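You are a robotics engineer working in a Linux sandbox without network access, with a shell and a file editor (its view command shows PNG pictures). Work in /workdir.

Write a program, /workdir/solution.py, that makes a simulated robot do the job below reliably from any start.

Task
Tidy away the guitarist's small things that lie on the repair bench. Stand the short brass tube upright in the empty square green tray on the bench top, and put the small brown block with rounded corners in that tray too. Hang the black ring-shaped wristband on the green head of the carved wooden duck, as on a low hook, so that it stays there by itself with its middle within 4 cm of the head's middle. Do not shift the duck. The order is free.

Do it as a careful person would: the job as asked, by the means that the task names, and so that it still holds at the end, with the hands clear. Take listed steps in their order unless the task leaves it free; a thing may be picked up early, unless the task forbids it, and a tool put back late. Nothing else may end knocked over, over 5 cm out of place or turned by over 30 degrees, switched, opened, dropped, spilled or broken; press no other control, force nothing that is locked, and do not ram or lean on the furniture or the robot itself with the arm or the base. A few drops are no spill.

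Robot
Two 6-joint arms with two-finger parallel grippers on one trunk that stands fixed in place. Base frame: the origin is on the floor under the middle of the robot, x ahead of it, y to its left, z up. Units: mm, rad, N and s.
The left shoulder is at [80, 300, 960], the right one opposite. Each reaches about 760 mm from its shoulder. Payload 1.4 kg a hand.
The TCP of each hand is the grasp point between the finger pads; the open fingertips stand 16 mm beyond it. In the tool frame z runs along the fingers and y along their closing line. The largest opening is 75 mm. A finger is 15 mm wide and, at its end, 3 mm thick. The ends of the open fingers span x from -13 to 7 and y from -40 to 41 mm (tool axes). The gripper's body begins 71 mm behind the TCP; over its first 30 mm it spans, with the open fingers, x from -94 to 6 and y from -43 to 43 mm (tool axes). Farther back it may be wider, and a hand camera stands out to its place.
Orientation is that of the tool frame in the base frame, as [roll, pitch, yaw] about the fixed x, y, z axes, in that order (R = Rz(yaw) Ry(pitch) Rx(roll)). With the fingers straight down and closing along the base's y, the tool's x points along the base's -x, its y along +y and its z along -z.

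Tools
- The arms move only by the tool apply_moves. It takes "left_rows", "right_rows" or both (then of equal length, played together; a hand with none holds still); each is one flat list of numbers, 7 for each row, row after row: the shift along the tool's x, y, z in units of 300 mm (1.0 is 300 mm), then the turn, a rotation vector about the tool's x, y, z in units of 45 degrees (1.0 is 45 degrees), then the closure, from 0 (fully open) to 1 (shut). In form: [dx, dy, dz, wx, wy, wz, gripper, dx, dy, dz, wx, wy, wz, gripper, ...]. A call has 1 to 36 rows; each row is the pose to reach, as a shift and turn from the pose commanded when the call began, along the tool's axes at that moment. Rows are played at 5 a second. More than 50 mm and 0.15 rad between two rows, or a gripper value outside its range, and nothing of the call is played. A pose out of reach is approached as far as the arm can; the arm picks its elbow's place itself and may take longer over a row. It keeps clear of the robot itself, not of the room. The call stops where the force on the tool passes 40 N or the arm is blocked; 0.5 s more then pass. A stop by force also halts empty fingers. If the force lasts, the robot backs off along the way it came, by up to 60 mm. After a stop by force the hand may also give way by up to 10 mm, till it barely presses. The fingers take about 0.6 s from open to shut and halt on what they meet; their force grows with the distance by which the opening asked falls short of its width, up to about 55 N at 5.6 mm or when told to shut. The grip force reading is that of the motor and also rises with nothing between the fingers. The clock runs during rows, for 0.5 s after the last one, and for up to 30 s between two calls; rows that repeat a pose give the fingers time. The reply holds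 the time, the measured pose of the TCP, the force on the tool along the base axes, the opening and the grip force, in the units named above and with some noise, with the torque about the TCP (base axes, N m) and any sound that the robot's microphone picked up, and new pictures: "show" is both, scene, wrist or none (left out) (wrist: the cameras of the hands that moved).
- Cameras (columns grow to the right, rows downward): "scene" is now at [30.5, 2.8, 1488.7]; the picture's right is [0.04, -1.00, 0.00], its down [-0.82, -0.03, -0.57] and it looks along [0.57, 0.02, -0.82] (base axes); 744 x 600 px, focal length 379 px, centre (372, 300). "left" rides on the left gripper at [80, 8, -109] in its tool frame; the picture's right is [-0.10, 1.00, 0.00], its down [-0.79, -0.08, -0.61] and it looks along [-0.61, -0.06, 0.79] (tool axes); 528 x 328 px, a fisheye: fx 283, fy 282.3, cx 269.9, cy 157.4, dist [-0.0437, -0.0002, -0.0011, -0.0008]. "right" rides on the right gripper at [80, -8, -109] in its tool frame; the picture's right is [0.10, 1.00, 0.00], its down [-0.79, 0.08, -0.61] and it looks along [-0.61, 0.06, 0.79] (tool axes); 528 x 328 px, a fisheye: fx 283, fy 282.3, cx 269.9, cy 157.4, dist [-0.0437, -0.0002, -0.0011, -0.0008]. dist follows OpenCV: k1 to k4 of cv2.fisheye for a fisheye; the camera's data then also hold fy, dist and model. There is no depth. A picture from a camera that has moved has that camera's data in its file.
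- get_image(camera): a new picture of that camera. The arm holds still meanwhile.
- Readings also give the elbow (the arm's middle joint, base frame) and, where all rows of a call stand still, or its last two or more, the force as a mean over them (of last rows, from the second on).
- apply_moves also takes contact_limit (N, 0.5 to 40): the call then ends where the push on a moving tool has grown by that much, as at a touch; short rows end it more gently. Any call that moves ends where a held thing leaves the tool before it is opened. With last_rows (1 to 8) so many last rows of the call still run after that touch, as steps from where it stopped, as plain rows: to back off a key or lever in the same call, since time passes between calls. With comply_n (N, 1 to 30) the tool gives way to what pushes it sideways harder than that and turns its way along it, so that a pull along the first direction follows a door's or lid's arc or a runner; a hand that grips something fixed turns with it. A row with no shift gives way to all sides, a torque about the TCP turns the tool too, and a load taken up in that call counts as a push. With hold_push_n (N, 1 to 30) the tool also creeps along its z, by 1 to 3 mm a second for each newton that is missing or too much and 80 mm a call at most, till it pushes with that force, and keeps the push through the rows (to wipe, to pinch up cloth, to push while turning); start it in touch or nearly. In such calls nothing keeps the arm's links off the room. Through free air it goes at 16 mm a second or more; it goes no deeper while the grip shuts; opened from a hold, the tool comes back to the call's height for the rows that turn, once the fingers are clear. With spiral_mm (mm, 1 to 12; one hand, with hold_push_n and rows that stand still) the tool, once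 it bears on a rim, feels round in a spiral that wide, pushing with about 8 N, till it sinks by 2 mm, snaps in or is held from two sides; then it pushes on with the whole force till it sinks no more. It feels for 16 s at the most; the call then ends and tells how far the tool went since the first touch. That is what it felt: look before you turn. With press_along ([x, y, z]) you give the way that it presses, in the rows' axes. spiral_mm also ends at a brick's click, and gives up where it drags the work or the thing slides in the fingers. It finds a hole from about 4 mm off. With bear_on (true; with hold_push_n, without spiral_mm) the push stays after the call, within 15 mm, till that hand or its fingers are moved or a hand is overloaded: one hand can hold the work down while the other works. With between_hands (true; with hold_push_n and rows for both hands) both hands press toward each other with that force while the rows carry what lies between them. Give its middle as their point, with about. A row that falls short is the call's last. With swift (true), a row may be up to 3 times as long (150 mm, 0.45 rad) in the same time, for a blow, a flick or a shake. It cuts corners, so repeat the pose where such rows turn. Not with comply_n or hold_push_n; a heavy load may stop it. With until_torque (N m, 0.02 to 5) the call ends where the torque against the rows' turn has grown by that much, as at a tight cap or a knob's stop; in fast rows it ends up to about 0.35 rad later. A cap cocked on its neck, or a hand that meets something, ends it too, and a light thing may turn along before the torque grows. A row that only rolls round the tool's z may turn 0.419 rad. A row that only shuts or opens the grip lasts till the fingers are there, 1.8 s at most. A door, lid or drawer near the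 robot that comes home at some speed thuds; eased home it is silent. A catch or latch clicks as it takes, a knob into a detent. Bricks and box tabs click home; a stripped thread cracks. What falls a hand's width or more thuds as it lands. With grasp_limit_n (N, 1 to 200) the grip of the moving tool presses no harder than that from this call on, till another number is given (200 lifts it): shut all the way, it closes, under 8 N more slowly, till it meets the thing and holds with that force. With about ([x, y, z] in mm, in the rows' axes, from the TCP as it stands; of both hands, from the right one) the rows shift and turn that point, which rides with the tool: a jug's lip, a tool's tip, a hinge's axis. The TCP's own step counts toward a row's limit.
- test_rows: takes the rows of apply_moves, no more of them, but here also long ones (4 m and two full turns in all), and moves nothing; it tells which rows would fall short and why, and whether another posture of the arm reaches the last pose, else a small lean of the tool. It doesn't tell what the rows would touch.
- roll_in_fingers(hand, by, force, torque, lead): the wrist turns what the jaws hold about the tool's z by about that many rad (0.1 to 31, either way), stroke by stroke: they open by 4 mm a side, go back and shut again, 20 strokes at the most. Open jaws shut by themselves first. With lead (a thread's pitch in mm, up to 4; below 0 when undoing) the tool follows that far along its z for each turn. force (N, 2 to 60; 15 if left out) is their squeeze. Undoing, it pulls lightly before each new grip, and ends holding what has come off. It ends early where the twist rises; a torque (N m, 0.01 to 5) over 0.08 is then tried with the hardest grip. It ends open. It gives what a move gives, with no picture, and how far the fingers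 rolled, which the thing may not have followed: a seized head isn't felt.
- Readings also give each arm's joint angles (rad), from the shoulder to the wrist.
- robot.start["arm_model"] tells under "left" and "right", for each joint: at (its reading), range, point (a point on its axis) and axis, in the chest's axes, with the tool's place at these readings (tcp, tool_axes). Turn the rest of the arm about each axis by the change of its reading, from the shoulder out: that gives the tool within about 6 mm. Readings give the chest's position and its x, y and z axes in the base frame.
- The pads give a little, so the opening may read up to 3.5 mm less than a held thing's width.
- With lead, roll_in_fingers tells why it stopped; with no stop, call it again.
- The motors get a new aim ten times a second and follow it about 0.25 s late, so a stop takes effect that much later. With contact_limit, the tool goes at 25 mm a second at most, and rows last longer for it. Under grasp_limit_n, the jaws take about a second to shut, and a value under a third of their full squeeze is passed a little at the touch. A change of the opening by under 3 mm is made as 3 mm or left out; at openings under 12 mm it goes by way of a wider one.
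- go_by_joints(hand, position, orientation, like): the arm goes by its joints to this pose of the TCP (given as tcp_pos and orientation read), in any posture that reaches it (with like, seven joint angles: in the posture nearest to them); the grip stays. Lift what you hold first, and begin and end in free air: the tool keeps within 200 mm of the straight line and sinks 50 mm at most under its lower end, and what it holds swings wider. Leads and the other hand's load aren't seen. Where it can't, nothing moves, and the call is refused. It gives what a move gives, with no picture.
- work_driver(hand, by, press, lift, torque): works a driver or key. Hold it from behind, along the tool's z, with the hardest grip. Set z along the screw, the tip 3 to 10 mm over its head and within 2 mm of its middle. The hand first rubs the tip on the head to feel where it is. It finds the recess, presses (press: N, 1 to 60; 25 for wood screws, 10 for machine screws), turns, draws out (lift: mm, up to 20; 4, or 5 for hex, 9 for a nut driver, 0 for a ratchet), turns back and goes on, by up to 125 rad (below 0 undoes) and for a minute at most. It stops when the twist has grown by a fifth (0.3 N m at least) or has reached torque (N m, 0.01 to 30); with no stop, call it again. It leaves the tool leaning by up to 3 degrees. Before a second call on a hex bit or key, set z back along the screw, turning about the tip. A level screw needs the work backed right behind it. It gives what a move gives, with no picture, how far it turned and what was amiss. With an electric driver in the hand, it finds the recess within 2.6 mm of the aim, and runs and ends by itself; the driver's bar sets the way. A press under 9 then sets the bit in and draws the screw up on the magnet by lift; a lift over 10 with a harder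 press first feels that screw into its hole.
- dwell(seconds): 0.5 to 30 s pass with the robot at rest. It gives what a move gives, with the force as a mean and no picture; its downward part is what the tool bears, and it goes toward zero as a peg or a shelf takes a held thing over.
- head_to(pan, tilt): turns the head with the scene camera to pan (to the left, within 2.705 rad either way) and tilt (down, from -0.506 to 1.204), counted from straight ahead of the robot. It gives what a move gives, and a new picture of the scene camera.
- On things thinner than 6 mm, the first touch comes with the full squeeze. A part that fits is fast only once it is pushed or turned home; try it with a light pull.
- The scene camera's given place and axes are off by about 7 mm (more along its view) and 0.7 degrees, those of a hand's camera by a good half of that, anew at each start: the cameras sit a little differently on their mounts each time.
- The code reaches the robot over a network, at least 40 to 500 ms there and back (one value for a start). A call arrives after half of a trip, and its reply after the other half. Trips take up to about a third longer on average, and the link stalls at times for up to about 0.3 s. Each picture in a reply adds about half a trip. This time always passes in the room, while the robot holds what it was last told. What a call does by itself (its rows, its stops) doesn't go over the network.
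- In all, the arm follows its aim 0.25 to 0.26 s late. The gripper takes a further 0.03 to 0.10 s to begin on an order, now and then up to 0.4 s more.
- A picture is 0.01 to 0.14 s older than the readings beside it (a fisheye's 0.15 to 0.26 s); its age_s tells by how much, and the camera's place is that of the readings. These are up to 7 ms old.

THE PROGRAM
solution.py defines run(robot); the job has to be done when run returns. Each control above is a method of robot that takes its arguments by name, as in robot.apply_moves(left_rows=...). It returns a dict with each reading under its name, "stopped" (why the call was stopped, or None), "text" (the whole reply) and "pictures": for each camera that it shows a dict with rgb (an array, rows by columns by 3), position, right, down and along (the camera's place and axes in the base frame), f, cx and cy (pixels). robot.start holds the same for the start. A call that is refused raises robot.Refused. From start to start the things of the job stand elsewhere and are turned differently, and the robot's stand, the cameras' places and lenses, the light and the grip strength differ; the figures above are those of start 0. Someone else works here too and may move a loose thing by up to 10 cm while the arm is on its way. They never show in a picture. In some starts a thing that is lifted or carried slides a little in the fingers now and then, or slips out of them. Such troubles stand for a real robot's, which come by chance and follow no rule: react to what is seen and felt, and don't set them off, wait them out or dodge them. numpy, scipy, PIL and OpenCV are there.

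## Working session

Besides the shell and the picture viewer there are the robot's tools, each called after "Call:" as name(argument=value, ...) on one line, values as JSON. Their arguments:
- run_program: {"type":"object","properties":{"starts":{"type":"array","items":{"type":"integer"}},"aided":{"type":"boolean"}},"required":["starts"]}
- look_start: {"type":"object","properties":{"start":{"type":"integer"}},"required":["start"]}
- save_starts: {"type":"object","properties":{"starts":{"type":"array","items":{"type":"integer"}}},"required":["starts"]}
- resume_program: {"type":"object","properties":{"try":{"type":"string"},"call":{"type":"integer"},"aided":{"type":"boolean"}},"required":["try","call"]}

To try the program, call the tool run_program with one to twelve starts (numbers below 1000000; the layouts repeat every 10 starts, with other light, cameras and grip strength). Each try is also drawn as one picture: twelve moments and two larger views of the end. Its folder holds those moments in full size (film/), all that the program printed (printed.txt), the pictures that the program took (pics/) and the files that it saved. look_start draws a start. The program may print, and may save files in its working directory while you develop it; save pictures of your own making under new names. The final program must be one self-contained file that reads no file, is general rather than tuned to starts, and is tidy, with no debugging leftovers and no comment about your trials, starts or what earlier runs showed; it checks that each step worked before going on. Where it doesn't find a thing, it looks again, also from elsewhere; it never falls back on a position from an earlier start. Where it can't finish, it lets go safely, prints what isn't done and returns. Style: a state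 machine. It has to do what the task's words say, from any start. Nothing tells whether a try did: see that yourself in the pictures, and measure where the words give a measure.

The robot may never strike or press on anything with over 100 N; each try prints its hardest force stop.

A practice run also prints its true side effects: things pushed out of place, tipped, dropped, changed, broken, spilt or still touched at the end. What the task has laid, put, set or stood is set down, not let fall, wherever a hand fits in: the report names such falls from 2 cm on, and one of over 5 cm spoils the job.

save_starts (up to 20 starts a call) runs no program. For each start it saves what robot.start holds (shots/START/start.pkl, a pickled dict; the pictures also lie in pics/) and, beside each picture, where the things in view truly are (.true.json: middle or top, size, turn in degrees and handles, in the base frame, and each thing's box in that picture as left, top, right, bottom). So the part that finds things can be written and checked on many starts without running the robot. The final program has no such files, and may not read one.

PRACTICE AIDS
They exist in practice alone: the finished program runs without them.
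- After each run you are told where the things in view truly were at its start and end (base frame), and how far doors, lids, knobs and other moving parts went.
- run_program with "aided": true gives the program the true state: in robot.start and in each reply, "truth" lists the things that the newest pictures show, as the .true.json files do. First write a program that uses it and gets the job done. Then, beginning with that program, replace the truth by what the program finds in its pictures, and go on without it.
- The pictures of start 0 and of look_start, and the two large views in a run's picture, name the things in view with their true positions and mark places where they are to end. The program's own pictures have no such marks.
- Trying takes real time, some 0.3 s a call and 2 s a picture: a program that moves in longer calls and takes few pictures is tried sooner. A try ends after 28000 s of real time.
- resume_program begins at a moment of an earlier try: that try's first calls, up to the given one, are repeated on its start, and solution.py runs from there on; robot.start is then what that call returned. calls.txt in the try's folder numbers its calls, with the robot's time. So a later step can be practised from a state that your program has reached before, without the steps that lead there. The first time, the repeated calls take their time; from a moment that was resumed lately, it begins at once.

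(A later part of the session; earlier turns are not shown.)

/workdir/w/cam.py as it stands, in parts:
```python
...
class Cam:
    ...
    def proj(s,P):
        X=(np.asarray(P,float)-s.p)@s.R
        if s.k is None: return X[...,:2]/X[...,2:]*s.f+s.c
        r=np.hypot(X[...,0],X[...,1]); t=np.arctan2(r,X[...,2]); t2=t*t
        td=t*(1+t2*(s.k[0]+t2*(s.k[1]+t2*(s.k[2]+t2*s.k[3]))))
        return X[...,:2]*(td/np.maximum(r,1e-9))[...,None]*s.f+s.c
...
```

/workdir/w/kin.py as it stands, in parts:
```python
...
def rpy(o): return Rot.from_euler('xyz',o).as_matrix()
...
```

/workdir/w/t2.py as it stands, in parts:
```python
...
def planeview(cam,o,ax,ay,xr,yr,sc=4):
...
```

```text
park right t 6.5 cmd [ 300. -400. 1040.] err [ 0.   0.4 -1.4] [0.03 0.3  0.05] F [5.3, -2.2, 3.4] w 75.0 0.0 None
felt waxing block right t 10.4 cmd [ 400.1 -133.4 1000. ] err [-3.1 -1.8  0.2] [-0.01  0.21 -0.46] F [-3.9, -2.7, -2.1] w 75.0 0.1 None
felt waxing block right t 12.0 cmd [ 436.  -115.8  945. ] err [ 0.8 -1.3  5.5] [ 0.29 -0.54 -0.48] F [-1.2, -0.2, 1.7] w 75.0 0.0 None
brass slide right t 13.6 cmd [ 499.2  -99.2 1000. ] err [-0.9  0.   4.4] [ 0.08 -0.38  0.14] F [-11.2, -4.9, -4.6] w 75.0 0.1 None
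brass slide right t 15.2 cmd [544.7 -78.5 950. ] err [-0.6 -1.2  7.9] [ 0.32 -0.51 -0.01] F [-2.1, -0.6, 0.6] w 75.0 0.1 None
green tested tray right t 17.2 cmd [ 530.9 -232.7 1000. ] err [ 0.9 -1.4 -8.7] [-0.18  0.69  0.01] F [0.2, 0.7, -1.4] w 75.0 0.1 None
green tested tray right t 18.9 cmd [ 590.3 -224.2  960. ] err [-0.2 -0.8  0.1] [-0.05 -0.2   0.12] F [-1.7, 0.4, -0.8] w 75.0 0.0 None
park right t 21.4 cmd [ 300. -400. 1040.] err [ 3.3 -2.3  0.9] [-0.27 -0.44 -0.01] F [-0.4, 0.1, 0.0] w 75.0 0.0 None
duck left t 23.8 cmd [ 431.9  217.4 1050. ] err [-1.5  1.1  2.3] [-0.25 -0.28  0.56] F [-2.4, 1.0, -1.8] w 75.0 0.0 None
duck left t 25.4 cmd [ 495.4  203.3 1035. ] err [0.9 0.2 3.6] [-0.37 -0.84  0.56] F [-5.6, 1.1, -4.0] w 75.0 0.2 None
wristband left t 27.4 cmd [ 510.1   49.  1040. ] err [-0.3  1.   3.9] [-0.43 -0.08  0.19] F [-0.2, -0.3, 1.5] w 75.0 0.1 None
wristband left t 29.0 cmd [527.6  39.2 990. ] err [-0.1 -0.   4.6] [-0.29 -0.37  0.08] F [-5.8, 2.9, -2.3] w 75.0 0.1 None
wristband left t 30.6 cmd [562.5  19.7 945. ] err [-0.6 -0.2  8.8] [-0.36 -0.51  0.3 ] F [-0.1, -0.6, 1.5] w 75.0 0.0 None
wristband left t 32.5 cmd [ 510.1   49.  1040. ] err [ 1.3  0.  -6.5] [0.14 0.39 0.19] F [0.0, -0.2, -0.7] w 75.0 0.2 None

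start 5: the program ran to its end; ended at 34 s after 18 calls; force stops 0; side effects: none; picture: runs/004_start5/film.png
truly, at the start (base frame, mm): brass slide middle [459.0, -4.0, 880.0], turned 153.0 degrees; green tested tray top [570.0, -220.0, 853.0], turned 0.0 degrees; felt waxing block middle [426.0, -170.0, 865.0], turned -98.0 degrees; wristband middle [530.0, 10.0, 857.0], turned 0.0 degrees; carved duck middle [513.0, 200.0, 918.0], turned 0.0 degrees; green tested tray middle [570.0, -220.0, 875.0], turned 0.0 degrees; red instrument lead plug middle [660.0, 348.0, 857.0], turned 0.0 degrees; fuzz pedal foot button middle [698.0, -300.0, 897.0], slid to -0.0 (shut 0.0, open 3.0); red instrument lead far plug middle [700.0, 338.0, 857.0], turned 0.0 degrees; rechargeable battery middle [684.0, -186.0, 859.0], turned 99.0 degrees; red instrument lead middle [680.0, 174.0, 854.0]; rechargeable battery middle [684.0, -138.0, 859.0], turned 94.0 degrees; blue instrument lead plug middle [735.0, 348.0, 857.0], turned 0.0 degrees; fuzz pedal middle [740.0, -300.0, 870.0], turned -90.0 degrees; guitar lead far plug middle [505.0, 628.0, 857.0], turned -1.0 degrees; fuzz pedal level knob middle [752.0, -326.0, 899.0], turned to 135.0 degrees (shut 0.0, open 270.0)
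truly, at the end (base frame, mm): brass slide middle [459.0, -4.0, 880.0], turned 153.0 degrees; green tested tray top [570.0, -220.0, 853.0], turned 0.0 degrees; felt waxing block middle [426.0, -170.0, 865.0], turned -98.0 degrees; wristband middle [530.0, 10.0, 857.0], turned 0.0 degrees; carved duck middle [513.0, 200.0, 918.0], turned 0.0 degrees; nine volt battery middle [684.0, -43.0, 859.0], turned 84.0 degrees; red instrument lead middle [680.0, 174.0, 854.0]; nine volt battery middle [684.0, -90.0, 859.0], turned 89.0 degrees; green tested tray middle [570.0, -220.0, 875.0], turned 0.0 degrees; rechargeable battery middle [684.0, -138.0, 859.0], turned 94.0 degrees; blue instrument lead middle [754.0, 174.0, 854.0]; rechargeable battery middle [684.0, -186.0, 859.0], turned 99.0 degrees; red instrument lead plug middle [660.0, 348.0, 857.0], turned 0.0 degrees; red instrument lead far plug middle [700.0, 338.0, 857.0], turned 0.0 degrees; green microphone lead middle [835.0, 168.0, 854.0]; battery tester middle [840.0, -80.0, 867.0], turned -90.0 degrees
truly, parts that move: fuzz pedal foot button slides from 0 (shut) to 3 (open) mm: -0 at the start, -0 to -0 on the way, -0 at the end; fuzz pedal level knob turns from 0 (shut) to 270 (open) degrees: 135 at the start, 135 to 135 on the way, 135 at the end; fuzz pedal fuzz knob turns from 0 (shut) to 270 (open) degrees: 135 at the start, 135 to 135 on the way, 135 at the end; battery tester test button slides from 0 (shut) to 3 (open) mm: -0 at the start, -0 to -0 on the way, -0 at the end
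up left t 1.6 cmd [ 382.4  302.8 1034.8] err [-1.3  0.8 -3.9] [ 0.2   0.83 -0.06] F [-0.8, -1.2, -2.9] w 75.0 0.0 None
park left t 3.3 cmd [ 300.  400. 1040.] err [0.7 2.1 1.6] [0.21 0.28 0.32] F [2.1, 0.6, 1.9] w 75.0 0.0 None
up right t 4.9 cmd [ 382.  -302.6 1034. ] err [ 2.2  0.7 -2.8] [-0.32  0.89 -0.08] F [0.2, -0.6, -1.6] w 75.0 0.1 None
park right t 6.6 cmd [ 300. -400. 1040.] err [-1.2  0.4  0.2] [-0.36  0.34 -0.38] F [2.6, -0.3, 1.3] w 75.0 0.0 None
felt waxing block right t 10.4 cmd [ 369.5 -190.1 1000. ] err [-4.4 -2.2  0.4] [ 0.13  0.67 -0.23] F [-2.9, -1.6, -2.4] w 75.0 0.2 None
felt waxing block right t 12.2 cmd [ 407.2 -176.7  945. ] err [ 0.9 -0.4  5.8] [ 0.4  -0.26 -0.25] F [0.3, -0.2, 1.9] w 75.0 0.0 None
brass slide right t 14.3 cmd [ 394.7  -51.7 1000. ] err [ 1.9 -1.8  2.2] [ 0.34 -0.15 -0.29] F [-3.8, -2.3, -1.2] w 75.0 0.0 None
brass slide right t 16.0 cmd [434.9 -21.9 950. ] err [-0.8 -2.   2.8] [-0.1   0.45 -0.3 ] F [-3.6, -3.0, -1.5] w 75.0 0.1 None
green tested tray right t 18.3 cmd [ 481.1 -233.9 1000. ] err [ 2.9 -0.8 -2.6] [-0.36  0.08 -0.16] F [-2.4, -0.3, -2.4] w 75.0 0.2 None
green tested tray right t 20.0 cmd [ 540.4 -224.6  960. ] err [-0.2 -0.6  2.7] [-0.33 -0.09 -0.16] F [-6.9, -0.8, -1.9] w 75.0 0.1 None
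park right t 22.3 cmd [ 300. -400. 1040.] err [ 5.1 -2.1 -0.4] [-0.44 -0.56 -0.34] F [5.1, -0.6, 2.8] w 75.0 0.1 None
duck left t 24.8 cmd [ 382.4  219.4 1050. ] err [-6.2 -0.3 -1.9] [0.05 0.3  0.41] F [-2.6, 1.0, -1.4] w 75.0 0.1 None
duck left t 26.5 cmd [ 445.4  203.6 1035. ] err [-5.5 -0.1  0.5] [ 0.06 -0.11  0.29] F [-4.9, 1.0, -3.2] w 75.0 0.1 None
wristband left t 28.6 cmd [ 461.9   52.  1040. ] err [0.9 3.5 1.8] [-0.39 -0.39  0.4 ] F [-5.5, 3.2, -2.9] w 75.0 0.0 None
wristband left t 30.3 cmd [478.9  41.5 990. ] err [1.2 1.8 1.9] [-0.18 -0.34  0.2 ] F [-4.4, 2.9, -2.8] w 75.0 0.0 None
wristband left t 32.1 cmd [513.   20.5 945. ] err [-0.1  2.4  6.6] [-0.19 -0.45  0.12] F [-2.2, 1.2, 0.3] w 75.0 0.2 None
wristband left t 34.0 cmd [ 461.9   52.  1040. ] err [ 1.   2.5 -7. ] [0.54 0.72 0.12] F [-1.9, 0.8, -2.8] w 75.0 0.0 None

start 6: the program ran to its end; ended at 34 s after 18 calls; force stops 0; side effects: none; picture: runs/004_start6/film.png
truly, at the start (base frame, mm): brass slide middle [547.0, -71.0, 880.0], turned -101.0 degrees; green tested tray top [620.0, -220.0, 853.0], turned 0.0 degrees; felt waxing block middle [476.0, -33.0, 865.0], turned -37.0 degrees; wristband middle [580.0, 10.0, 857.0], turned 0.0 degrees; carved duck middle [563.0, 200.0, 918.0], turned 0.0 degrees; green tested tray middle [620.0, -220.0, 875.0], turned 0.0 degrees; red instrument lead plug middle [710.0, 348.0, 857.0], turned 0.0 degrees; fuzz pedal foot button middle [748.0, -300.0, 897.0], slid to -0.0 (shut 0.0, open 3.0); red instrument lead far plug middle [750.0, 338.0, 857.0], turned 0.0 degrees; red instrument lead middle [730.0, 174.0, 854.0]; rechargeable battery middle [734.0, -186.0, 859.0], turned 99.0 degrees; guitar lead far plug middle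 [555.0, 628.0, 857.0], turned -1.0 degrees; rechargeable battery middle [734.0, -138.0, 859.0], turned 94.0 degrees; blue instrument lead plug middle [785.0, 348.0, 857.0], turned 0.0 degrees; fuzz pedal middle [790.0, -300.0, 870.0], turned -90.0 degrees; nine volt battery middle [734.0, -90.0, 859.0], turned 89.0 degrees
truly, at the end (base frame, mm): brass slide middle [547.0, -71.0, 880.0], turned -101.0 degrees; green tested tray top [620.0, -220.0, 853.0], turned 0.0 degrees; felt waxing block middle [476.0, -33.0, 865.0], turned -37.0 degrees; wristband middle [580.0, 10.0, 857.0], turned 0.0 degrees; carved duck middle [535.0, 257.0, 918.0], turned -5.0 degrees; nine volt battery middle [734.0, -43.0, 859.0], turned 84.0 degrees; red instrument lead middle [730.0, 174.0, 854.0]; nine volt battery middle [734.0, -90.0, 859.0], turned 89.0 degrees; green tested tray middle [620.0, -220.0, 875.0], turned 0.0 degrees; rechargeable battery middle [734.0, -138.0, 859.0], turned 94.0 degrees; blue instrument lead middle [804.0, 174.0, 854.0]; rechargeable battery middle [734.0, -186.0, 859.0], turned 99.0 degrees; red instrument lead plug middle [710.0, 348.0, 857.0], turned 0.0 degrees; red instrument lead far plug middle [750.0, 338.0, 857.0], turned 0.0 degrees; green microphone lead middle [885.0, 168.0, 854.0]; battery tester middle [890.0, -80.0, 867.0], turned -90.0 degrees
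truly, parts that move: fuzz pedal foot button slides from 0 (shut) to 3 (open) mm: -0 at the start, -0 to -0 on the way, -0 at the end; fuzz pedal level knob turns from 0 (shut) to 270 (open) degrees: 135 at the start, 135 to 135 on the way, 135 at the end; fuzz pedal fuzz knob turns from 0 (shut) to 270 (open) degrees: 135 at the start, 135 to 135 on the way, 135 at the end; battery tester test button slides from 0 (shut) to 3 (open) mm: -0 at the start, -0 to -0 on the way, -0 at the end
up left t 1.6 cmd [ 381.6  297.3 1034.7] err [ 1.6 -1.  -4.4] [-0.09  0.72 -0.04] F [1.1, 0.1, -0.4] w 74.9 0.1 None
park left t 3.3 cmd [ 300.  400. 1040.] err [ 0.4  1.  -0.8] [0.28 0.24 0.45] F [2.0, 0.7, 2.5] w 74.9 0.1 None
up right t 4.9 cmd [ 379.1 -300.3 1034.2] err [ 1.2  0.5 -2.8] [0.02 0.72 0.1 ] F [-0.7, -0.5, -1.8] w 74.9 0.0 None
park right t 6.6 cmd [ 300. -400. 1040.] err [-0.4 -0.6  0.4] [-0.16  0.26 -0.53] F [2.6, -0.2, 3.2] w 74.9 0.0 None
felt waxing block right t 10.8 cmd [ 425.5  -65.4 1000. ] err [ 0.9 -4.4  1.6] [-0.02 -0.12 -0.62] F [-5.2, -3.2, -3.6] w 74.9 0.1 None
felt waxing block right t 12.5 cmd [459.2 -43.8 945. ] err [-1.7 -4.4  1.9] [-0.36  0.41 -0.62] F [-4.7, -3.0, -1.3] w 74.9 0.1 None
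brass slide right t 14.2 cmd [ 474.6 -105.  1000. ] err [-0.1 -1.9 -5.9] [-0.54  0.72 -0.26] F [0.4, 0.4, -1.7] w 74.9 0.0 None
brass slide right t 16.1 cmd [519.9 -83.8 950. ] err [-4.3 -2.8  1.8] [-0.47  0.56 -0.26] F [-5.7, -2.5, -1.9] w 74.9 0.2 None
green tested tray right t 18.2 cmd [ 530.9 -232.7 1000. ] err [-2.4  1.  -7.2] [-0.22  0.97 -0.17] F [8.4, 1.1, 3.1] w 74.9 0.0 None
green tested tray right t 20.0 cmd [ 590.3 -224.2  960. ] err [-3.8  0.3  0.6] [-0.17  0.65 -0.18] F [-7.0, -0.6, -0.8] w 74.9 0.0 None
park right t 22.5 cmd [ 300. -400. 1040.] err [2.1 0.4 1.5] [-0.33 -0.3  -0.28] F [0.3, -1.0, 0.6] w 74.9 0.1 None
duck left t 25.0 cmd [ 431.9  217.4 1050. ] err [-2.9  1.4 -0.9] [-0.08  0.04  0.2 ] F [-4.3, -0.8, -2.8] w 74.9 0.1 None
duck left t 26.7 cmd [ 495.4  203.3 1035. ] err [-1.   1.   3.2] [-0.16 -0.36  0.08] F [-6.1, 1.1, -3.4] w 74.9 0.0 None
wristband left t 28.9 cmd [ 510.1   49.  1040. ] err [-1.2  0.9  3.2] [-0.46 -0.06  0.04] F [2.3, -0.3, 2.0] w 74.9 0.0 None
wristband left t 30.6 cmd [527.6  39.2 990. ] err [-2.9  2.3  1.4] [-0.3   0.09  0.02] F [-5.5, 3.5, -2.2] w 74.9 0.2 None
wristband left t 32.3 cmd [562.5  19.7 945. ] err [-0.9  0.3  8.1] [-0.64 -0.56 -0.  ] F [-0.6, -0.2, 0.9] w 74.9 0.0 None
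wristband left t 34.3 cmd [ 510.1   49.  1040. ] err [ 1.  -0.6 -8.4] [ 0.09  0.68 -0.02] F [-0.3, 0.1, -2.3] w 74.9 0.0 None

start 7: the program ran to its end; ended at 42 s after 18 calls; force stops 0; side effects: none; picture: runs/004_start7/film.png
truly, at the start (base frame, mm): brass slide middle [453.0, -25.0, 880.0], turned 147.0 degrees; green tested tray top [570.0, -220.0, 853.0], turned 0.0 degrees; felt waxing block middle [419.0, -160.0, 865.0], turned -20.0 degrees; wristband middle [530.0, 10.0, 857.0], turned 0.0 degrees; carved duck middle [513.0, 200.0, 918.0], turned 0.0 degrees; green tested tray middle [570.0, -220.0, 875.0], turned 0.0 degrees; red instrument lead plug middle [660.0, 348.0, 857.0], turned 0.0 degrees; fuzz pedal foot button middle [698.0, -300.0, 897.0], slid to -0.0 (shut 0.0, open 3.0); red instrument lead far plug middle [700.0, 338.0, 857.0], turned 0.0 degrees; red instrument lead middle [680.0, 174.0, 854.0]; rechargeable battery middle [684.0, -186.0, 859.0], turned 99.0 degrees; rechargeable battery middle [684.0, -138.0, 859.0], turned 94.0 degrees; blue instrument lead plug middle [735.0, 348.0, 857.0], turned 0.0 degrees; fuzz pedal middle [740.0, -300.0, 870.0], turned -90.0 degrees; guitar lead far plug middle [505.0, 628.0, 857.0], turned -1.0 degrees; nine volt battery middle [684.0, -90.0, 859.0], turned 89.0 degrees
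truly, at the end (base frame, mm): brass slide middle [453.0, -25.0, 880.0], turned 147.0 degrees; green tested tray top [570.0, -220.0, 853.0], turned 0.0 degrees; felt waxing block middle [419.0, -160.0, 865.0], turned -20.0 degrees; wristband middle [530.0, 10.0, 857.0], turned 0.0 degrees; carved duck middle [513.0, 200.0, 918.0], turned 0.0 degrees; nine volt battery middle [684.0, -43.0, 859.0], turned 84.0 degrees; red instrument lead middle [680.0, 174.0, 854.0]; nine volt battery middle [684.0, -90.0, 859.0], turned 89.0 degrees; rechargeable battery middle [684.0, -138.0, 859.0], turned 94.0 degrees; green tested tray middle [570.0, -220.0, 875.0], turned 0.0 degrees; blue instrument lead middle [754.0, 174.0, 854.0]; rechargeable battery middle [684.0, -186.0, 859.0], turned 99.0 degrees; red instrument lead plug middle [660.0, 348.0, 857.0], turned 0.0 degrees; red instrument lead far plug middle [700.0, 338.0, 857.0], turned 0.0 degrees; green microphone lead middle [835.0, 168.0, 854.0]; blue instrument lead plug middle [735.0, 348.0, 857.0], turned 0.0 degrees
truly, parts that move: fuzz pedal foot button slides from 0 (shut) to 3 (open) mm: -0 at the start, -0 to -0 on the way, -0 at the end; fuzz pedal fuzz knob turns from 0 (shut) to 270 (open) degrees: 135 at the start, 135 to 135 on the way, 135 at the end; fuzz pedal level knob turns from 0 (shut) to 270 (open) degrees: 135 at the start, 135 to 135 on the way, 135 at the end; battery tester test button slides from 0 (shut) to 3 (open) mm: -0 at the start, -0 to -0 on the way, -0 at the end
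up left t 1.9 cmd [ 383.2  299.7 1034.8] err [-0.9  1.4 -3.8] [-0.03  0.72 -0.21] F [4.2, 0.0, 1.8] w 75.0 0.1 None
park left t 3.8 cmd [ 300.  400. 1040.] err [-0.5  0.7  0.5] [ 0.01  0.5  -0.24] F [2.5, 2.1, 2.2] w 75.0 0.0 None
up right t 5.8 cmd [ 378.8 -299.5 1034.2] err [ 1.4  0.2 -3.7] [-0.09  0.49  0.19] F [0.4, 0.3, -1.9] w 75.0 0.1 None
park right t 7.8 cmd [ 300. -400. 1040.] err [-0.4  0.3 -1.7] [-0.17  0.38 -0.03] F [3.1, 0.2, 3.3] w 75.0 0.1 None
felt waxing block right t 12.4 cmd [ 363.1 -181.8 1000. ] err [-6.5 -0.8  0.8] [ 0.1   0.55 -0.04] F [-3.3, -1.6, -1.0] w 75.0 0.1 None
felt waxing block right t 14.6 cmd [ 400.4 -167.3  945. ] err [-1.2  1.4  5.5] [ 0.47 -0.41 -0.04] F [-0.1, 0.2, 1.8] w 75.0 0.1 None
brass slide right t 17.0 cmd [ 387.5  -70.9 1000. ] err [-0.6 -0.  -1.3] [ 0.12 -0.03 -0.13] F [-0.5, 0.0, -0.7] w 75.0 0.0 None
brass slide right t 19.2 cmd [428.4 -42.2 950. ] err [-6.  -2.5  0.1] [-0.04  0.2  -0.13] F [-4.1, -3.2, -1.7] w 75.0 0.2 None
green tested tray right t 22.1 cmd [ 481.1 -233.9 1000. ] err [ 0.1  0.5 -3.6] [-0.01 -0.1  -0.29] F [-3.1, -0.2, -3.1] w 75.0 0.2 None
green tested tray right t 24.3 cmd [ 540.4 -224.6  960. ] err [-5.3  0.4 -0.3] [-0.09  0.41 -0.23] F [-6.6, -1.7, -0.8] w 75.0 0.1 None
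park right t 27.1 cmd [ 300. -400. 1040.] err [ 3.9 -1.5 -1. ] [-0.53 -0.09 -0.38] F [3.0, -0.5, 1.5] w 75.0 0.1 None
duck left t 29.9 cmd [ 382.4  219.4 1050. ] err [-0.7  1.5 -1.3] [0.03 0.01 0.56] F [-3.3, -0.5, -2.0] w 75.0 0.1 None
duck left t 32.2 cmd [ 445.4  203.6 1035. ] err [0.6 0.6 2.9] [-0.2  -0.7   0.43] F [-4.4, 0.5, -1.5] w 75.0 0.1 None
wristband left t 34.9 cmd [ 461.9   52.  1040. ] err [-0.9  0.4  4.8] [-0.44 -0.56  0.33] F [-5.9, 3.6, -3.0] w 75.0 0.1 None
wristband left t 37.1 cmd [478.9  41.5 990. ] err [-0.1  0.5  4. ] [-0.25 -0.56  0.24] F [-10.5, 6.3, -5.2] w 75.0 0.1 None
wristband left t 39.3 cmd [513.   20.5 945. ] err [ 1.4 -0.7  6.8] [-0.22 -0.7   0.19] F [-4.0, 2.2, -0.5] w 75.0 0.0 None
wristband left t 41.6 cmd [ 461.9   52.  1040. ] err [ 2.1 -1.1 -6.2] [0.53 0.52 0.07] F [8.3, -3.9, 2.5] w 75.0 0.0 None

start 8: the program ran to its end; ended at 42 s after 18 calls; force stops 0; side effects: none; picture: runs/004_start8/film.png
truly, at the start (base frame, mm): brass slide middle [514.0, 6.0, 880.0], turned 28.0 degrees; green tested tray top [620.0, -170.0, 853.0], turned 0.0 degrees; felt waxing block middle [483.0, 84.0, 865.0], turned 7.0 degrees; wristband middle [580.0, 60.0, 857.0], turned 0.0 degrees; carved duck middle [563.0, 250.0, 918.0], turned 0.0 degrees; green tested tray middle [620.0, -170.0, 875.0], turned 0.0 degrees; fuzz pedal foot button middle [748.0, -250.0, 897.0], slid to -0.0 (shut 0.0, open 3.0); rechargeable battery middle [734.0, -136.0, 859.0], turned 99.0 degrees; fuzz pedal middle [790.0, -250.0, 870.0], turned -90.0 degrees; rechargeable battery middle [734.0, -88.0, 859.0], turned 94.0 degrees; fuzz pedal level knob middle [802.0, -276.0, 899.0], turned to 135.0 degrees (shut 0.0, open 270.0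); fuzz pedal fuzz knob middle [802.0, -224.0, 899.0], turned to 135.0 degrees (shut 0.0, open 270.0); red instrument lead plug middle [710.0, 398.0, 857.0], turned 0.0 degrees; nine volt battery middle [734.0, -40.0, 859.0], turned 89.0 degrees; red instrument lead middle [730.0, 224.0, 854.0]; label roll middle [760.0, -540.0, 868.0], turned 0.0 degrees
truly, at the end (base frame, mm): brass slide middle [514.0, 6.0, 880.0], turned 28.0 degrees; green tested tray top [620.0, -170.0, 853.0], turned 0.0 degrees; felt waxing block middle [483.0, 84.0, 865.0], turned 7.0 degrees; wristband middle [580.0, 60.0, 857.0], turned 0.0 degrees; carved duck middle [563.0, 250.0, 918.0], turned 0.0 degrees; nine volt battery middle [734.0, 7.0, 859.0], turned 84.0 degrees; red instrument lead middle [730.0, 224.0, 854.0]; nine volt battery middle [734.0, -40.0, 859.0], turned 89.0 degrees; green tested tray middle [620.0, -170.0, 875.0], turned 0.0 degrees; rechargeable battery middle [734.0, -88.0, 859.0], turned 94.0 degrees; rechargeable battery middle [734.0, -136.0, 859.0], turned 99.0 degrees; blue instrument lead middle [804.0, 224.0, 854.0]; red instrument lead plug middle [710.0, 398.0, 857.0], turned 0.0 degrees; red instrument lead far plug middle [750.0, 388.0, 857.0], turned 0.0 degrees; battery tester middle [890.0, -30.0, 867.0], turned -90.0 degrees; green microphone lead middle [885.0, 218.0, 854.0]
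truly, parts that move: fuzz pedal foot button slides from 0 (shut) to 3 (open) mm: -0 at the start, -0 to -0 on the way, -0 at the end; fuzz pedal level knob turns from 0 (shut) to 270 (open) degrees: 135 at the start, 135 to 135 on the way, 135 at the end; fuzz pedal fuzz knob turns from 0 (shut) to 270 (open) degrees: 135 at the start, 135 to 135 on the way, 135 at the end; battery tester test button slides from 0 (shut) to 3 (open) mm: -0 at the start, -0 to -0 on the way, -0 at the end
up left t 1.8 cmd [ 290.8  300.2 1034.3] err [ 2.3  3.3 -3.3] [0.09 0.72 0.11] F [-0.8, -1.4, -1.9] w 75.0 0.2 None
park left t 3.7 cmd [ 300.  400. 1040.] err [ 2.  -1.   0.5] [ 0.24  0.22 -0.08] F [1.3, -0.6, 1.0] w 75.0 0.1 None
up right t 5.6 cmd [ 383.9 -301.9 1034.8] err [ 2.6  0.6 -5.5] [-0.32  1.12  0.15] F [-1.9, -0.7, -2.8] w 75.0 0.0 None
park right t 7.5 cmd [ 300. -400. 1040.] err [ 3.3  0.2 -0.9] [-0.08  0.59 -0.14] F [3.6, -2.2, 2.2] w 75.0 0.0 None
felt waxing block right t 13.0 cmd [ 438.6   43.7 1000. ] err [1.4 0.  3.8] [ 0.26 -0.41 -0.71] F [-5.1, -5.2, -2.6] w 75.0 0.0 None
felt waxing block right t 15.1 cmd [468.2  70.6 945. ] err [ 1.8 -0.4  7.4] [ 0.29 -0.29 -0.7 ] F [-1.8, -1.4, 0.7] w 75.0 0.1 None
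brass slide right t 17.4 cmd [ 447.7  -38.7 1000. ] err [ 2.5  2.4 -6.9] [-0.3   0.3  -0.12] F [4.8, 3.2, 1.2] w 75.0 0.1 None
brass slide right t 19.4 cmd [489.1 -10.8 950. ] err [1.5 0.7 5.9] [ 0.3  -0.6  -0.12] F [-5.9, -3.9, -2.5] w 75.0 0.1 None
green tested tray right t 22.2 cmd [ 532.3 -190.3 1000. ] err [ 1.1 -0.9 -1. ] [-0.44 -0.08  0.11] F [-3.7, 0.9, -2.5] w 75.0 0.0 None
green tested tray right t 24.3 cmd [ 590.8 -176.8  960. ] err [ 1.1 -1.5  8.4] [-0.16 -0.87  0.07] F [-0.9, 0.5, 1.8] w 75.0 0.0 None
park right t 27.4 cmd [ 300. -400. 1040.] err [ 5.4 -0.8  0.8] [-0.43 -0.26 -0.2 ] F [2.8, -0.6, 1.7] w 75.0 0.0 None
duck left t 29.9 cmd [ 430.5  258.9 1050. ] err [-2.4  4.1  1.2] [-0.06  0.2   0.44] F [-2.9, 0.8, -1.2] w 75.0 0.1 None
duck left t 32.0 cmd [ 495.1  251.7 1035. ] err [0.2 2.9 2.1] [-0.15 -0.6   0.21] F [-6.4, 1.4, -3.9] w 75.0 0.0 None
wristband left t 34.5 cmd [ 507.4   93.5 1040. ] err [-5.1  4.1  2.4] [-0.18  0.13  0.14] F [-5.1, 1.8, -3.4] w 75.0 0.1 None
wristband left t 36.6 cmd [525.5  85.2 990. ] err [-1.9  2.1  5.5] [-0.15 -0.4   0.19] F [-5.5, 2.6, -2.6] w 75.0 0.0 None
wristband left t 38.8 cmd [561.8  68.4 945. ] err [-0.9  1.8  6.4] [-0.26 -0.39  0.18] F [-1.1, 0.4, 1.4] w 75.0 0.0 None
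wristband left t 41.1 cmd [ 507.4   93.5 1040. ] err [ 0.9  0.3 -7.1] [0.31 0.86 0.07] F [-2.4, 1.2, -2.0] w 75.0 0.2 None

start 9: the program ran to its end; ended at 34 s after 18 calls; force stops 0; side effects: none; picture: runs/004_start9/film.png
truly, at the start (base frame, mm): brass slide middle [516.0, -40.0, 880.0], turned 178.0 degrees; green tested tray top [620.0, -220.0, 853.0], turned 0.0 degrees; felt waxing block middle [458.0, -152.0, 865.0], turned 175.0 degrees; wristband middle [580.0, 10.0, 857.0], turned 0.0 degrees; carved duck middle [563.0, 200.0, 918.0], turned 0.0 degrees; green tested tray middle [620.0, -220.0, 875.0], turned 0.0 degrees; red instrument lead plug middle [710.0, 348.0, 857.0], turned 0.0 degrees; fuzz pedal foot button middle [748.0, -300.0, 897.0], slid to -0.0 (shut 0.0, open 3.0); red instrument lead far plug middle [750.0, 338.0, 857.0], turned 0.0 degrees; rechargeable battery middle [734.0, -186.0, 859.0], turned 99.0 degrees; red instrument lead middle [730.0, 174.0, 854.0]; guitar lead far plug middle [555.0, 628.0, 857.0], turned -1.0 degrees; rechargeable battery middle [734.0, -138.0, 859.0], turned 94.0 degrees; blue instrument lead plug middle [785.0, 348.0, 857.0], turned 0.0 degrees; fuzz pedal middle [790.0, -300.0, 870.0], turned -90.0 degrees; nine volt battery middle [734.0, -90.0, 859.0], turned 89.0 degrees
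truly, at the end (base frame, mm): brass slide middle [516.0, -40.0, 880.0], turned 178.0 degrees; green tested tray top [620.0, -220.0, 853.0], turned 0.0 degrees; felt waxing block middle [458.0, -152.0, 865.0], turned 175.0 degrees; wristband middle [580.0, 10.0, 857.0], turned 0.0 degrees; carved duck middle [563.0, 200.0, 918.0], turned 0.0 degrees; nine volt battery middle [734.0, -43.0, 859.0], turned 84.0 degrees; red instrument lead middle [730.0, 174.0, 854.0]; nine volt battery middle [734.0, -90.0, 859.0], turned 89.0 degrees; green tested tray middle [620.0, -220.0, 875.0], turned 0.0 degrees; rechargeable battery middle [734.0, -138.0, 859.0], turned 94.0 degrees; blue instrument lead middle [804.0, 174.0, 854.0]; rechargeable battery middle [734.0, -186.0, 859.0], turned 99.0 degrees; red instrument lead far plug middle [750.0, 338.0, 857.0], turned 0.0 degrees; green microphone lead middle [885.0, 168.0, 854.0]; battery tester middle [890.0, -80.0, 867.0], turned -90.0 degrees; fuzz pedal foot button middle [748.0, -300.0, 897.0], slid to -0.0 (shut 0.0, open 3.0)
truly, parts that move: fuzz pedal foot button slides from 0 (shut) to 3 (open) mm: -0 at the start, -0 to -0 on the way, -0 at the end; fuzz pedal level knob turns from 0 (shut) to 270 (open) degrees: 135 at the start, 135 to 135 on the way, 135 at the end; fuzz pedal fuzz knob turns from 0 (shut) to 270 (open) degrees: 135 at the start, 135 to 135 on the way, 135 at the end; battery tester test button slides from 0 (shut) to 3 (open) mm: -0 at the start, -0 to -0 on the way, -0 at the end
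up left t 1.6 cmd [ 382.3  302.9 1035.8] err [ 1.8  0.7 -1.1] [ 0.26  0.32 -0.05] F [2.0, -0.6, 0.8] w 75.0 0.1 None
park left t 3.2 cmd [ 300.  400. 1040.] err [ 0.   0.2 -0.7] [-0.07  0.41  0.01] F [4.1, 0.0, 2.9] w 75.0 0.0 None
up right t 4.8 cmd [ 382.5 -303.2 1034.7] err [-0.7  0.8 -3.7] [-0.03  1.06 -0.21] F [-1.8, 0.1, -4.0] w 75.0 0.1 None
park right t 6.5 cmd [ 300. -400. 1040.] err [ 0.4 -3.  -1. ] [ 0.11  0.64 -0.14] F [2.3, -0.8, 2.3] w 75.0 0.0 None
felt waxing block right t 10.4 cmd [ 401.8 -172.9 1000. ] err [-0.2 -1.9 -0.5] [-0.03  0.32 -0.57] F [-3.2, -2.1, -1.7] w 75.0 0.1 None
felt waxing block right t 12.0 cmd [ 439.3 -159.   945. ] err [ 3.  -1.   5.9] [ 0.26 -0.62 -0.37] F [-0.9, 0.1, 1.9] w 75.0 0.1 None
brass slide right t 13.9 cmd [ 446.5  -79.6 1000. ] err [-0.9  0.   3.9] [ 0.26 -0.29 -0.18] F [-3.8, -2.3, -2.5] w 75.0 0.0 None
brass slide right t 15.6 cmd [489.9 -54.9 950. ] err [-3.2 -2.1  3.4] [-0.12  0.28  0.03] F [-5.5, -2.2, -2.1] w 75.0 0.0 None
green tested tray right t 17.9 cmd [ 530.9 -232.7 1000. ] err [-1.  -1.7  0.7] [-0.05 -0.22 -0.01] F [-4.3, -0.8, -2.8] w 75.0 0.1 None
green tested tray right t 19.5 cmd [ 590.3 -224.2  960. ] err [-1.  -0.5  1.1] [-0.02 -0.08 -0.04] F [-5.1, -1.4, -1.8] w 75.0 0.1 None
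park right t 22.0 cmd [ 300. -400. 1040.] err [ 1.3 -1.1  0.6] [-0.18  0.08 -0.16] F [1.8, 0.2, -1.1] w 75.0 0.1 None
duck left t 24.4 cmd [ 431.9  217.3 1050. ] err [-5.   4.2 -2.3] [-0.    0.14  0.44] F [-5.5, 1.3, -3.1] w 75.0 0.0 None
duck left t 26.1 cmd [ 495.4  203.3 1035. ] err [-3.5  2.2  1. ] [-0.18 -0.7   0.21] F [-5.6, 2.5, -3.8] w 75.0 0.1 None
wristband left t 28.2 cmd [ 510.1   49.  1040. ] err [-4.4  0.7 -1.1] [-0.19  0.44  0.26] F [-6.1, 3.0, -3.0] w 75.0 0.2 None
wristband left t 29.9 cmd [527.6  39.2 990. ] err [-3.2 -0.   2.2] [-0.26 -0.32  0.  ] F [-6.3, 2.9, -2.6] w 75.0 0.1 None
wristband left t 31.6 cmd [562.5  19.7 945. ] err [-2.6 -1.5  7.4] [-0.47 -0.52 -0.02] F [1.1, -0.3, 0.4] w 75.0 0.0 None
wristband left t 33.5 cmd [ 510.1   49.  1040. ] err [  1.2  -0.2 -11.3] [0.28 0.64 0.17] F [0.4, 0.3, -1.7] w 75.0 0.1 None
```

```bash
cd /workdir
cat > w/t3.py <<'E'
import sys,pickle,cv2; sys.path.insert(0,'w')
from kin import *; from cam import *
rows=[]
for s in (10,11,12,13,14,5,6,7,8,9):
    log=pickle.load(open(f'runs/004_start{s}/log.pkl','rb'))
    ims=[l[4]['pictures'][l[1]]['rgb'][::-1,::-1,::-1] for l in log if l[0] not in('start','head') and l[4].get('pictures')]
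    rows.append(np.hstack([cv2.resize(ims[i][100:,100:430],None,fx=.75,fy=.75,interpolation=cv2.INTER_AREA) for i in (0,1,3,5,7,10)]))
    if s==6:
        for l in log: print(l[0],l[4]['time_s'],[t['centre'] for t in l[4].get('truth',[]) if t['name']=='carved duck'])
cv2.imwrite('w/z.png',np.vstack(rows))
E
python3 w/t3.py
```

```text
start 0.0 [[563.0, 200.0, 918.0]]
up 1.6 [[563.0, 200.0, 918.0]]
park 3.3 [[563.0, 200.0, 918.0]]
up 4.9 [[563.0, 200.0, 918.0]]
park 6.6 [[563.0, 200.0, 918.0]]
head 7.8 [[563.0, 200.0, 918.0]]
felt waxing block 10.8 [[563.0, 200.0, 918.0]]
felt waxing block 12.5 [[563.0, 200.0, 918.0]]
brass slide 14.2 [[563.0, 200.0, 918.0]]
brass slide 16.1 [[563.0, 200.0, 918.0]]
green tested tray 18.2 [[563.0, 200.0, 918.0]]
green tested tray 20.0 [[563.0, 200.0, 918.0]]
park 22.5 [[563.0, 200.0, 918.0]]
duck 25.0 [[563.0, 200.0, 918.0]]
duck 26.7 [[535.0, 257.0, 918.0]]
wristband 28.9 [[535.0, 257.0, 918.0]]
wristband 30.6 [[535.0, 257.0, 918.0]]
wristband 32.3 [[535.0, 257.0, 918.0]]
wristband 34.3 [[535.0, 257.0, 918.0]]
```

View /workdir/w/z.png

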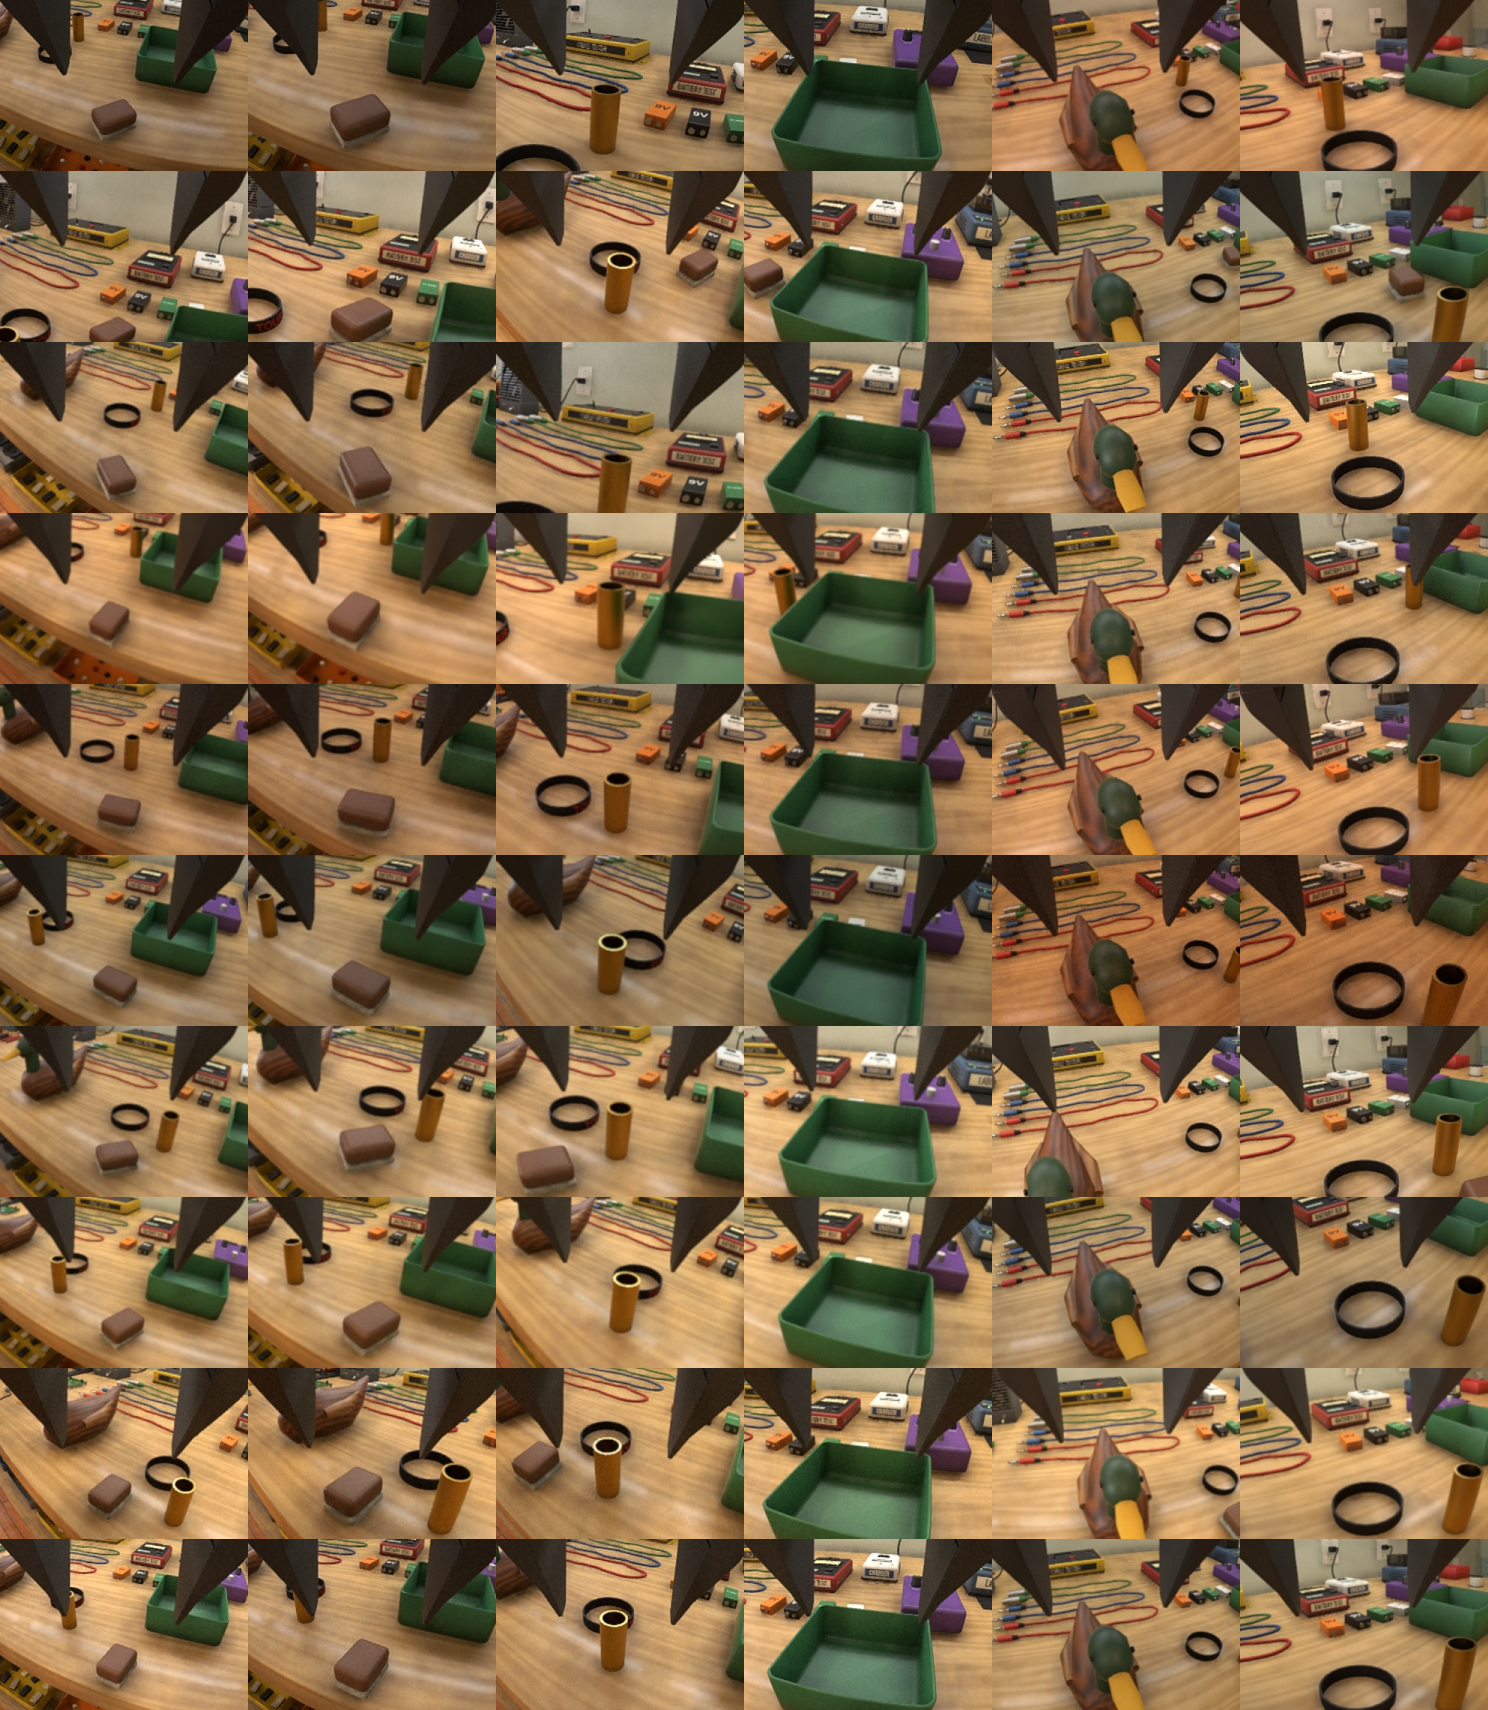

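```bash
cd /workdir; cat > w/t4.py <<'E'
import sys,pickle,cv2; sys.path.insert(0,'w')
from kin import *; from cam import *
def feats(cam):
    g=np.stack(np.meshgrid(np.arange(430,720,8.),np.arange(-350,350,8.),[850.]),-1).reshape(-1,3)
    uv=cam.proj(g); h,w=cam.rgb.shape[:2]
    ok=(uv[:,0]>0)&(uv[:,0]<w-1)&(uv[:,1]>0)&(uv[:,1]<h-1)&((g-cam.p)@cam.R[:,2]>0)
    lg=np.log(cv2.GaussianBlur(cam.rgb.astype(np.float32),(0,0),0.7)+6)
    F=np.stack([lg.mean(2)*0+np.log(np.exp(lg).mean(2)),lg[...,0]-lg[...,1],lg[...,1]-lg[...,2]],-1)
    s=F[uv[ok,1].astype(int),uv[ok,0].astype(int)]
    s=s[s[:,0]>np.percentile(s[:,0],50)]
    wd=np.median(s,0)
    return F-wd,wd
rows=[]
for s,i in ((10,3),(13,3),(5,7),(6,2),(11,10),(7,1)):
    log=pickle.load(open(f'runs/004_start{s}/log.pkl','rb'))
    pics=[l[4]['pictures'][l[1]] for l in log if l[0] not in('start','head') and l[4].get('pictures')]
    cam=Cam(pics[i]); F,wd=feats(cam); print(s,wd)
    def cm(x,lo,hi): return cv2.applyColorMap(np.clip((x-lo)/(hi-lo)*255,0,255).astype(np.uint8),cv2.COLORMAP_TURBO)
    row=np.hstack([x[::-1,::-1][130:,60:470] for x in (cam.rgb[...,::-1],cm(F[...,0],-2,0.5),cm(F[...,1],-0.6,0.4),cm(F[...,2],-0.5,1.0))])
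    rows.append(row)
cv2.imwrite('w/z.png',cv2.resize(np.vstack(rows),None,fx=.9,fy=.9,interpolation=cv2.INTER_AREA))
E
python3 w/t4.py
```

```text
10 [4.9802256  0.2108283  0.32912397]
13 [5.162653   0.27256584 0.38246512]
5 [4.8113246  0.40310574 0.5148907 ]
6 [5.0316353  0.225564   0.37381887]
11 [4.902296   0.20375395 0.38952017]
7 [5.0389414  0.22040033 0.37766433]
```

View /workdir/w/z.png

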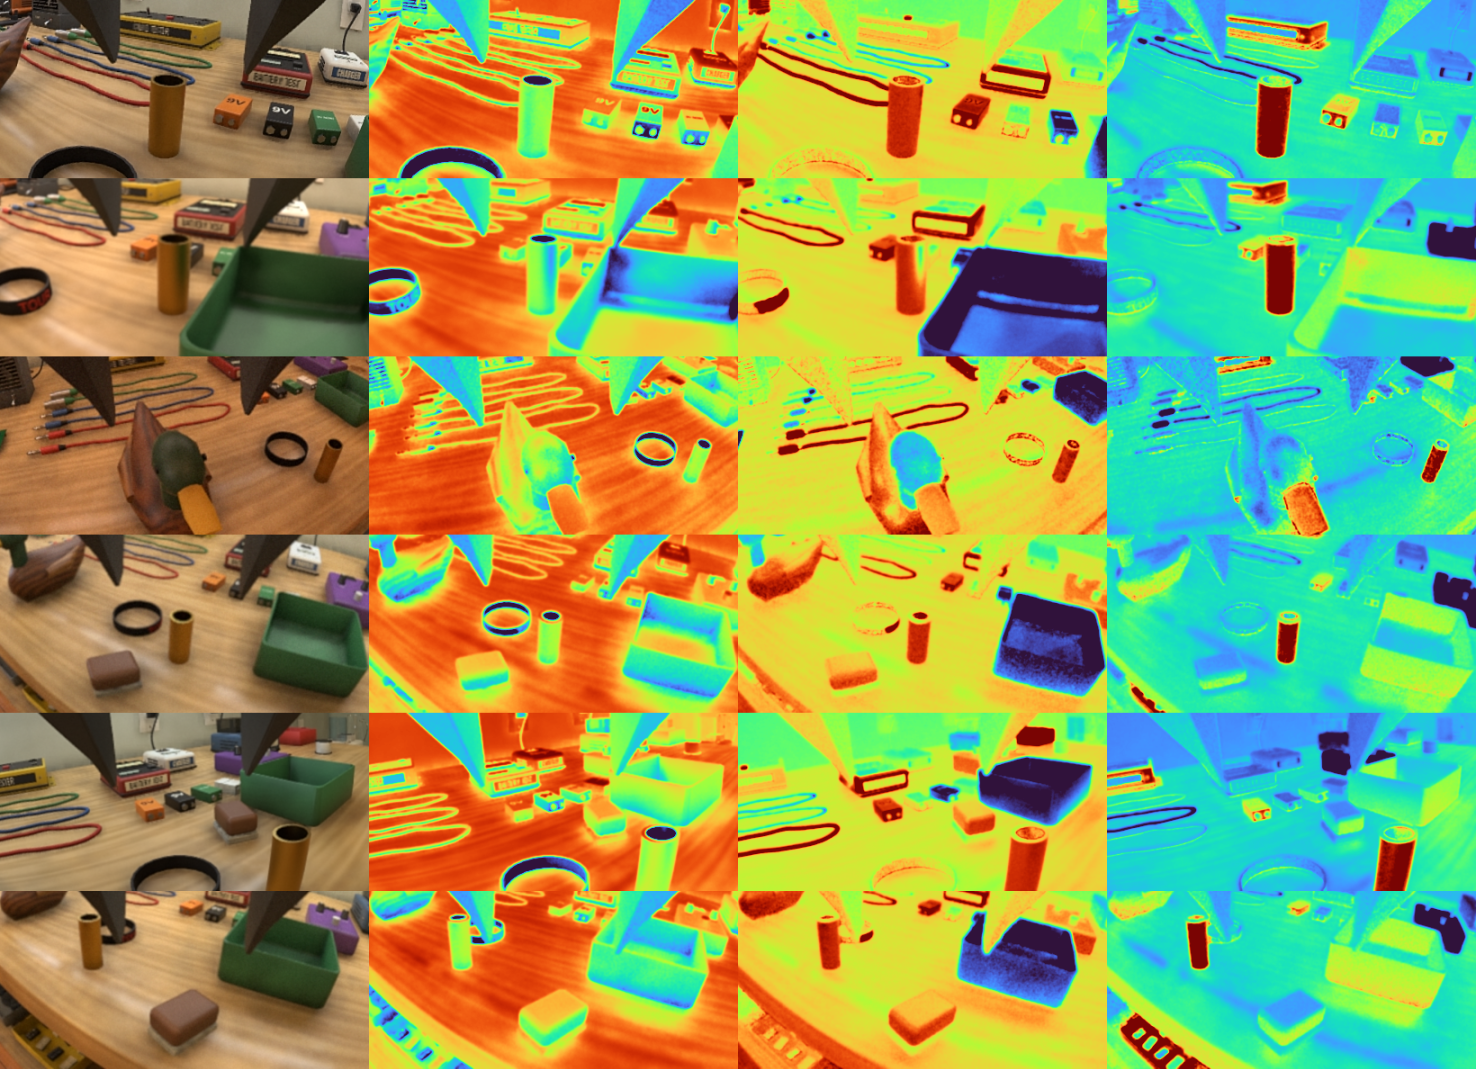

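```bash
cd /workdir; cat > w/t5.py <<'E'
import sys,pickle,cv2; sys.path.insert(0,'w')
from kin import *; from cam import *
from t2 import planeview
acc={}
for s in range(20):
    st=pickle.load(open(f'shots/{s}/start.pkl','rb'))
    for side in ('left','right'):
        p=np.array(st[side+'_tcp_pos']);R=rpy(st[side+'_orientation']); cam=Cam(st['pictures'][side])
        if s<2: print(side,R.T@(cam.p-p),cam.f,cam.c,cam.k)
        for nm,o,ax,xr in (('x7',p+7*R[:,0],R[:,1],(-90,90)),('y+',p+37.5*R[:,1],R[:,0],(-70,20)),('y-',p-37.5*R[:,1],R[:,0],(-70,20))):
            im=planeview(cam,o,ax,R[:,2],xr,(-90,30),4).astype(float)
            acc.setdefault((side,nm),[]).append(im)
rows=[np.hstack([np.median(acc[(side,nm)],0) for nm in ('x7','y+','y-')]) for side in ('left','right')]
cv2.imwrite('w/z.png',np.vstack(rows).astype(np.uint8))
E
python3 w/t5.py
```

```text
left [  80.12741028    8.90148234 -109.57331671] [283.  282.3] [269.9 157.4] [-0.0437 -0.0002 -0.0011 -0.0008]
right [  80.53626461   -8.24231405 -108.99557029] [283.  282.3] [269.9 157.4] [-0.0437 -0.0002 -0.0011 -0.0008]
left [  80.29658382    8.84570726 -109.78844242] [283.  282.3] [269.9 157.4] [-0.0437 -0.0002 -0.0011 -0.0008]
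right [  80.326602     -8.17488894 -109.0075603 ] [283.  282.3] [269.9 157.4] [-0.0437 -0.0002 -0.0011 -0.0008]
```

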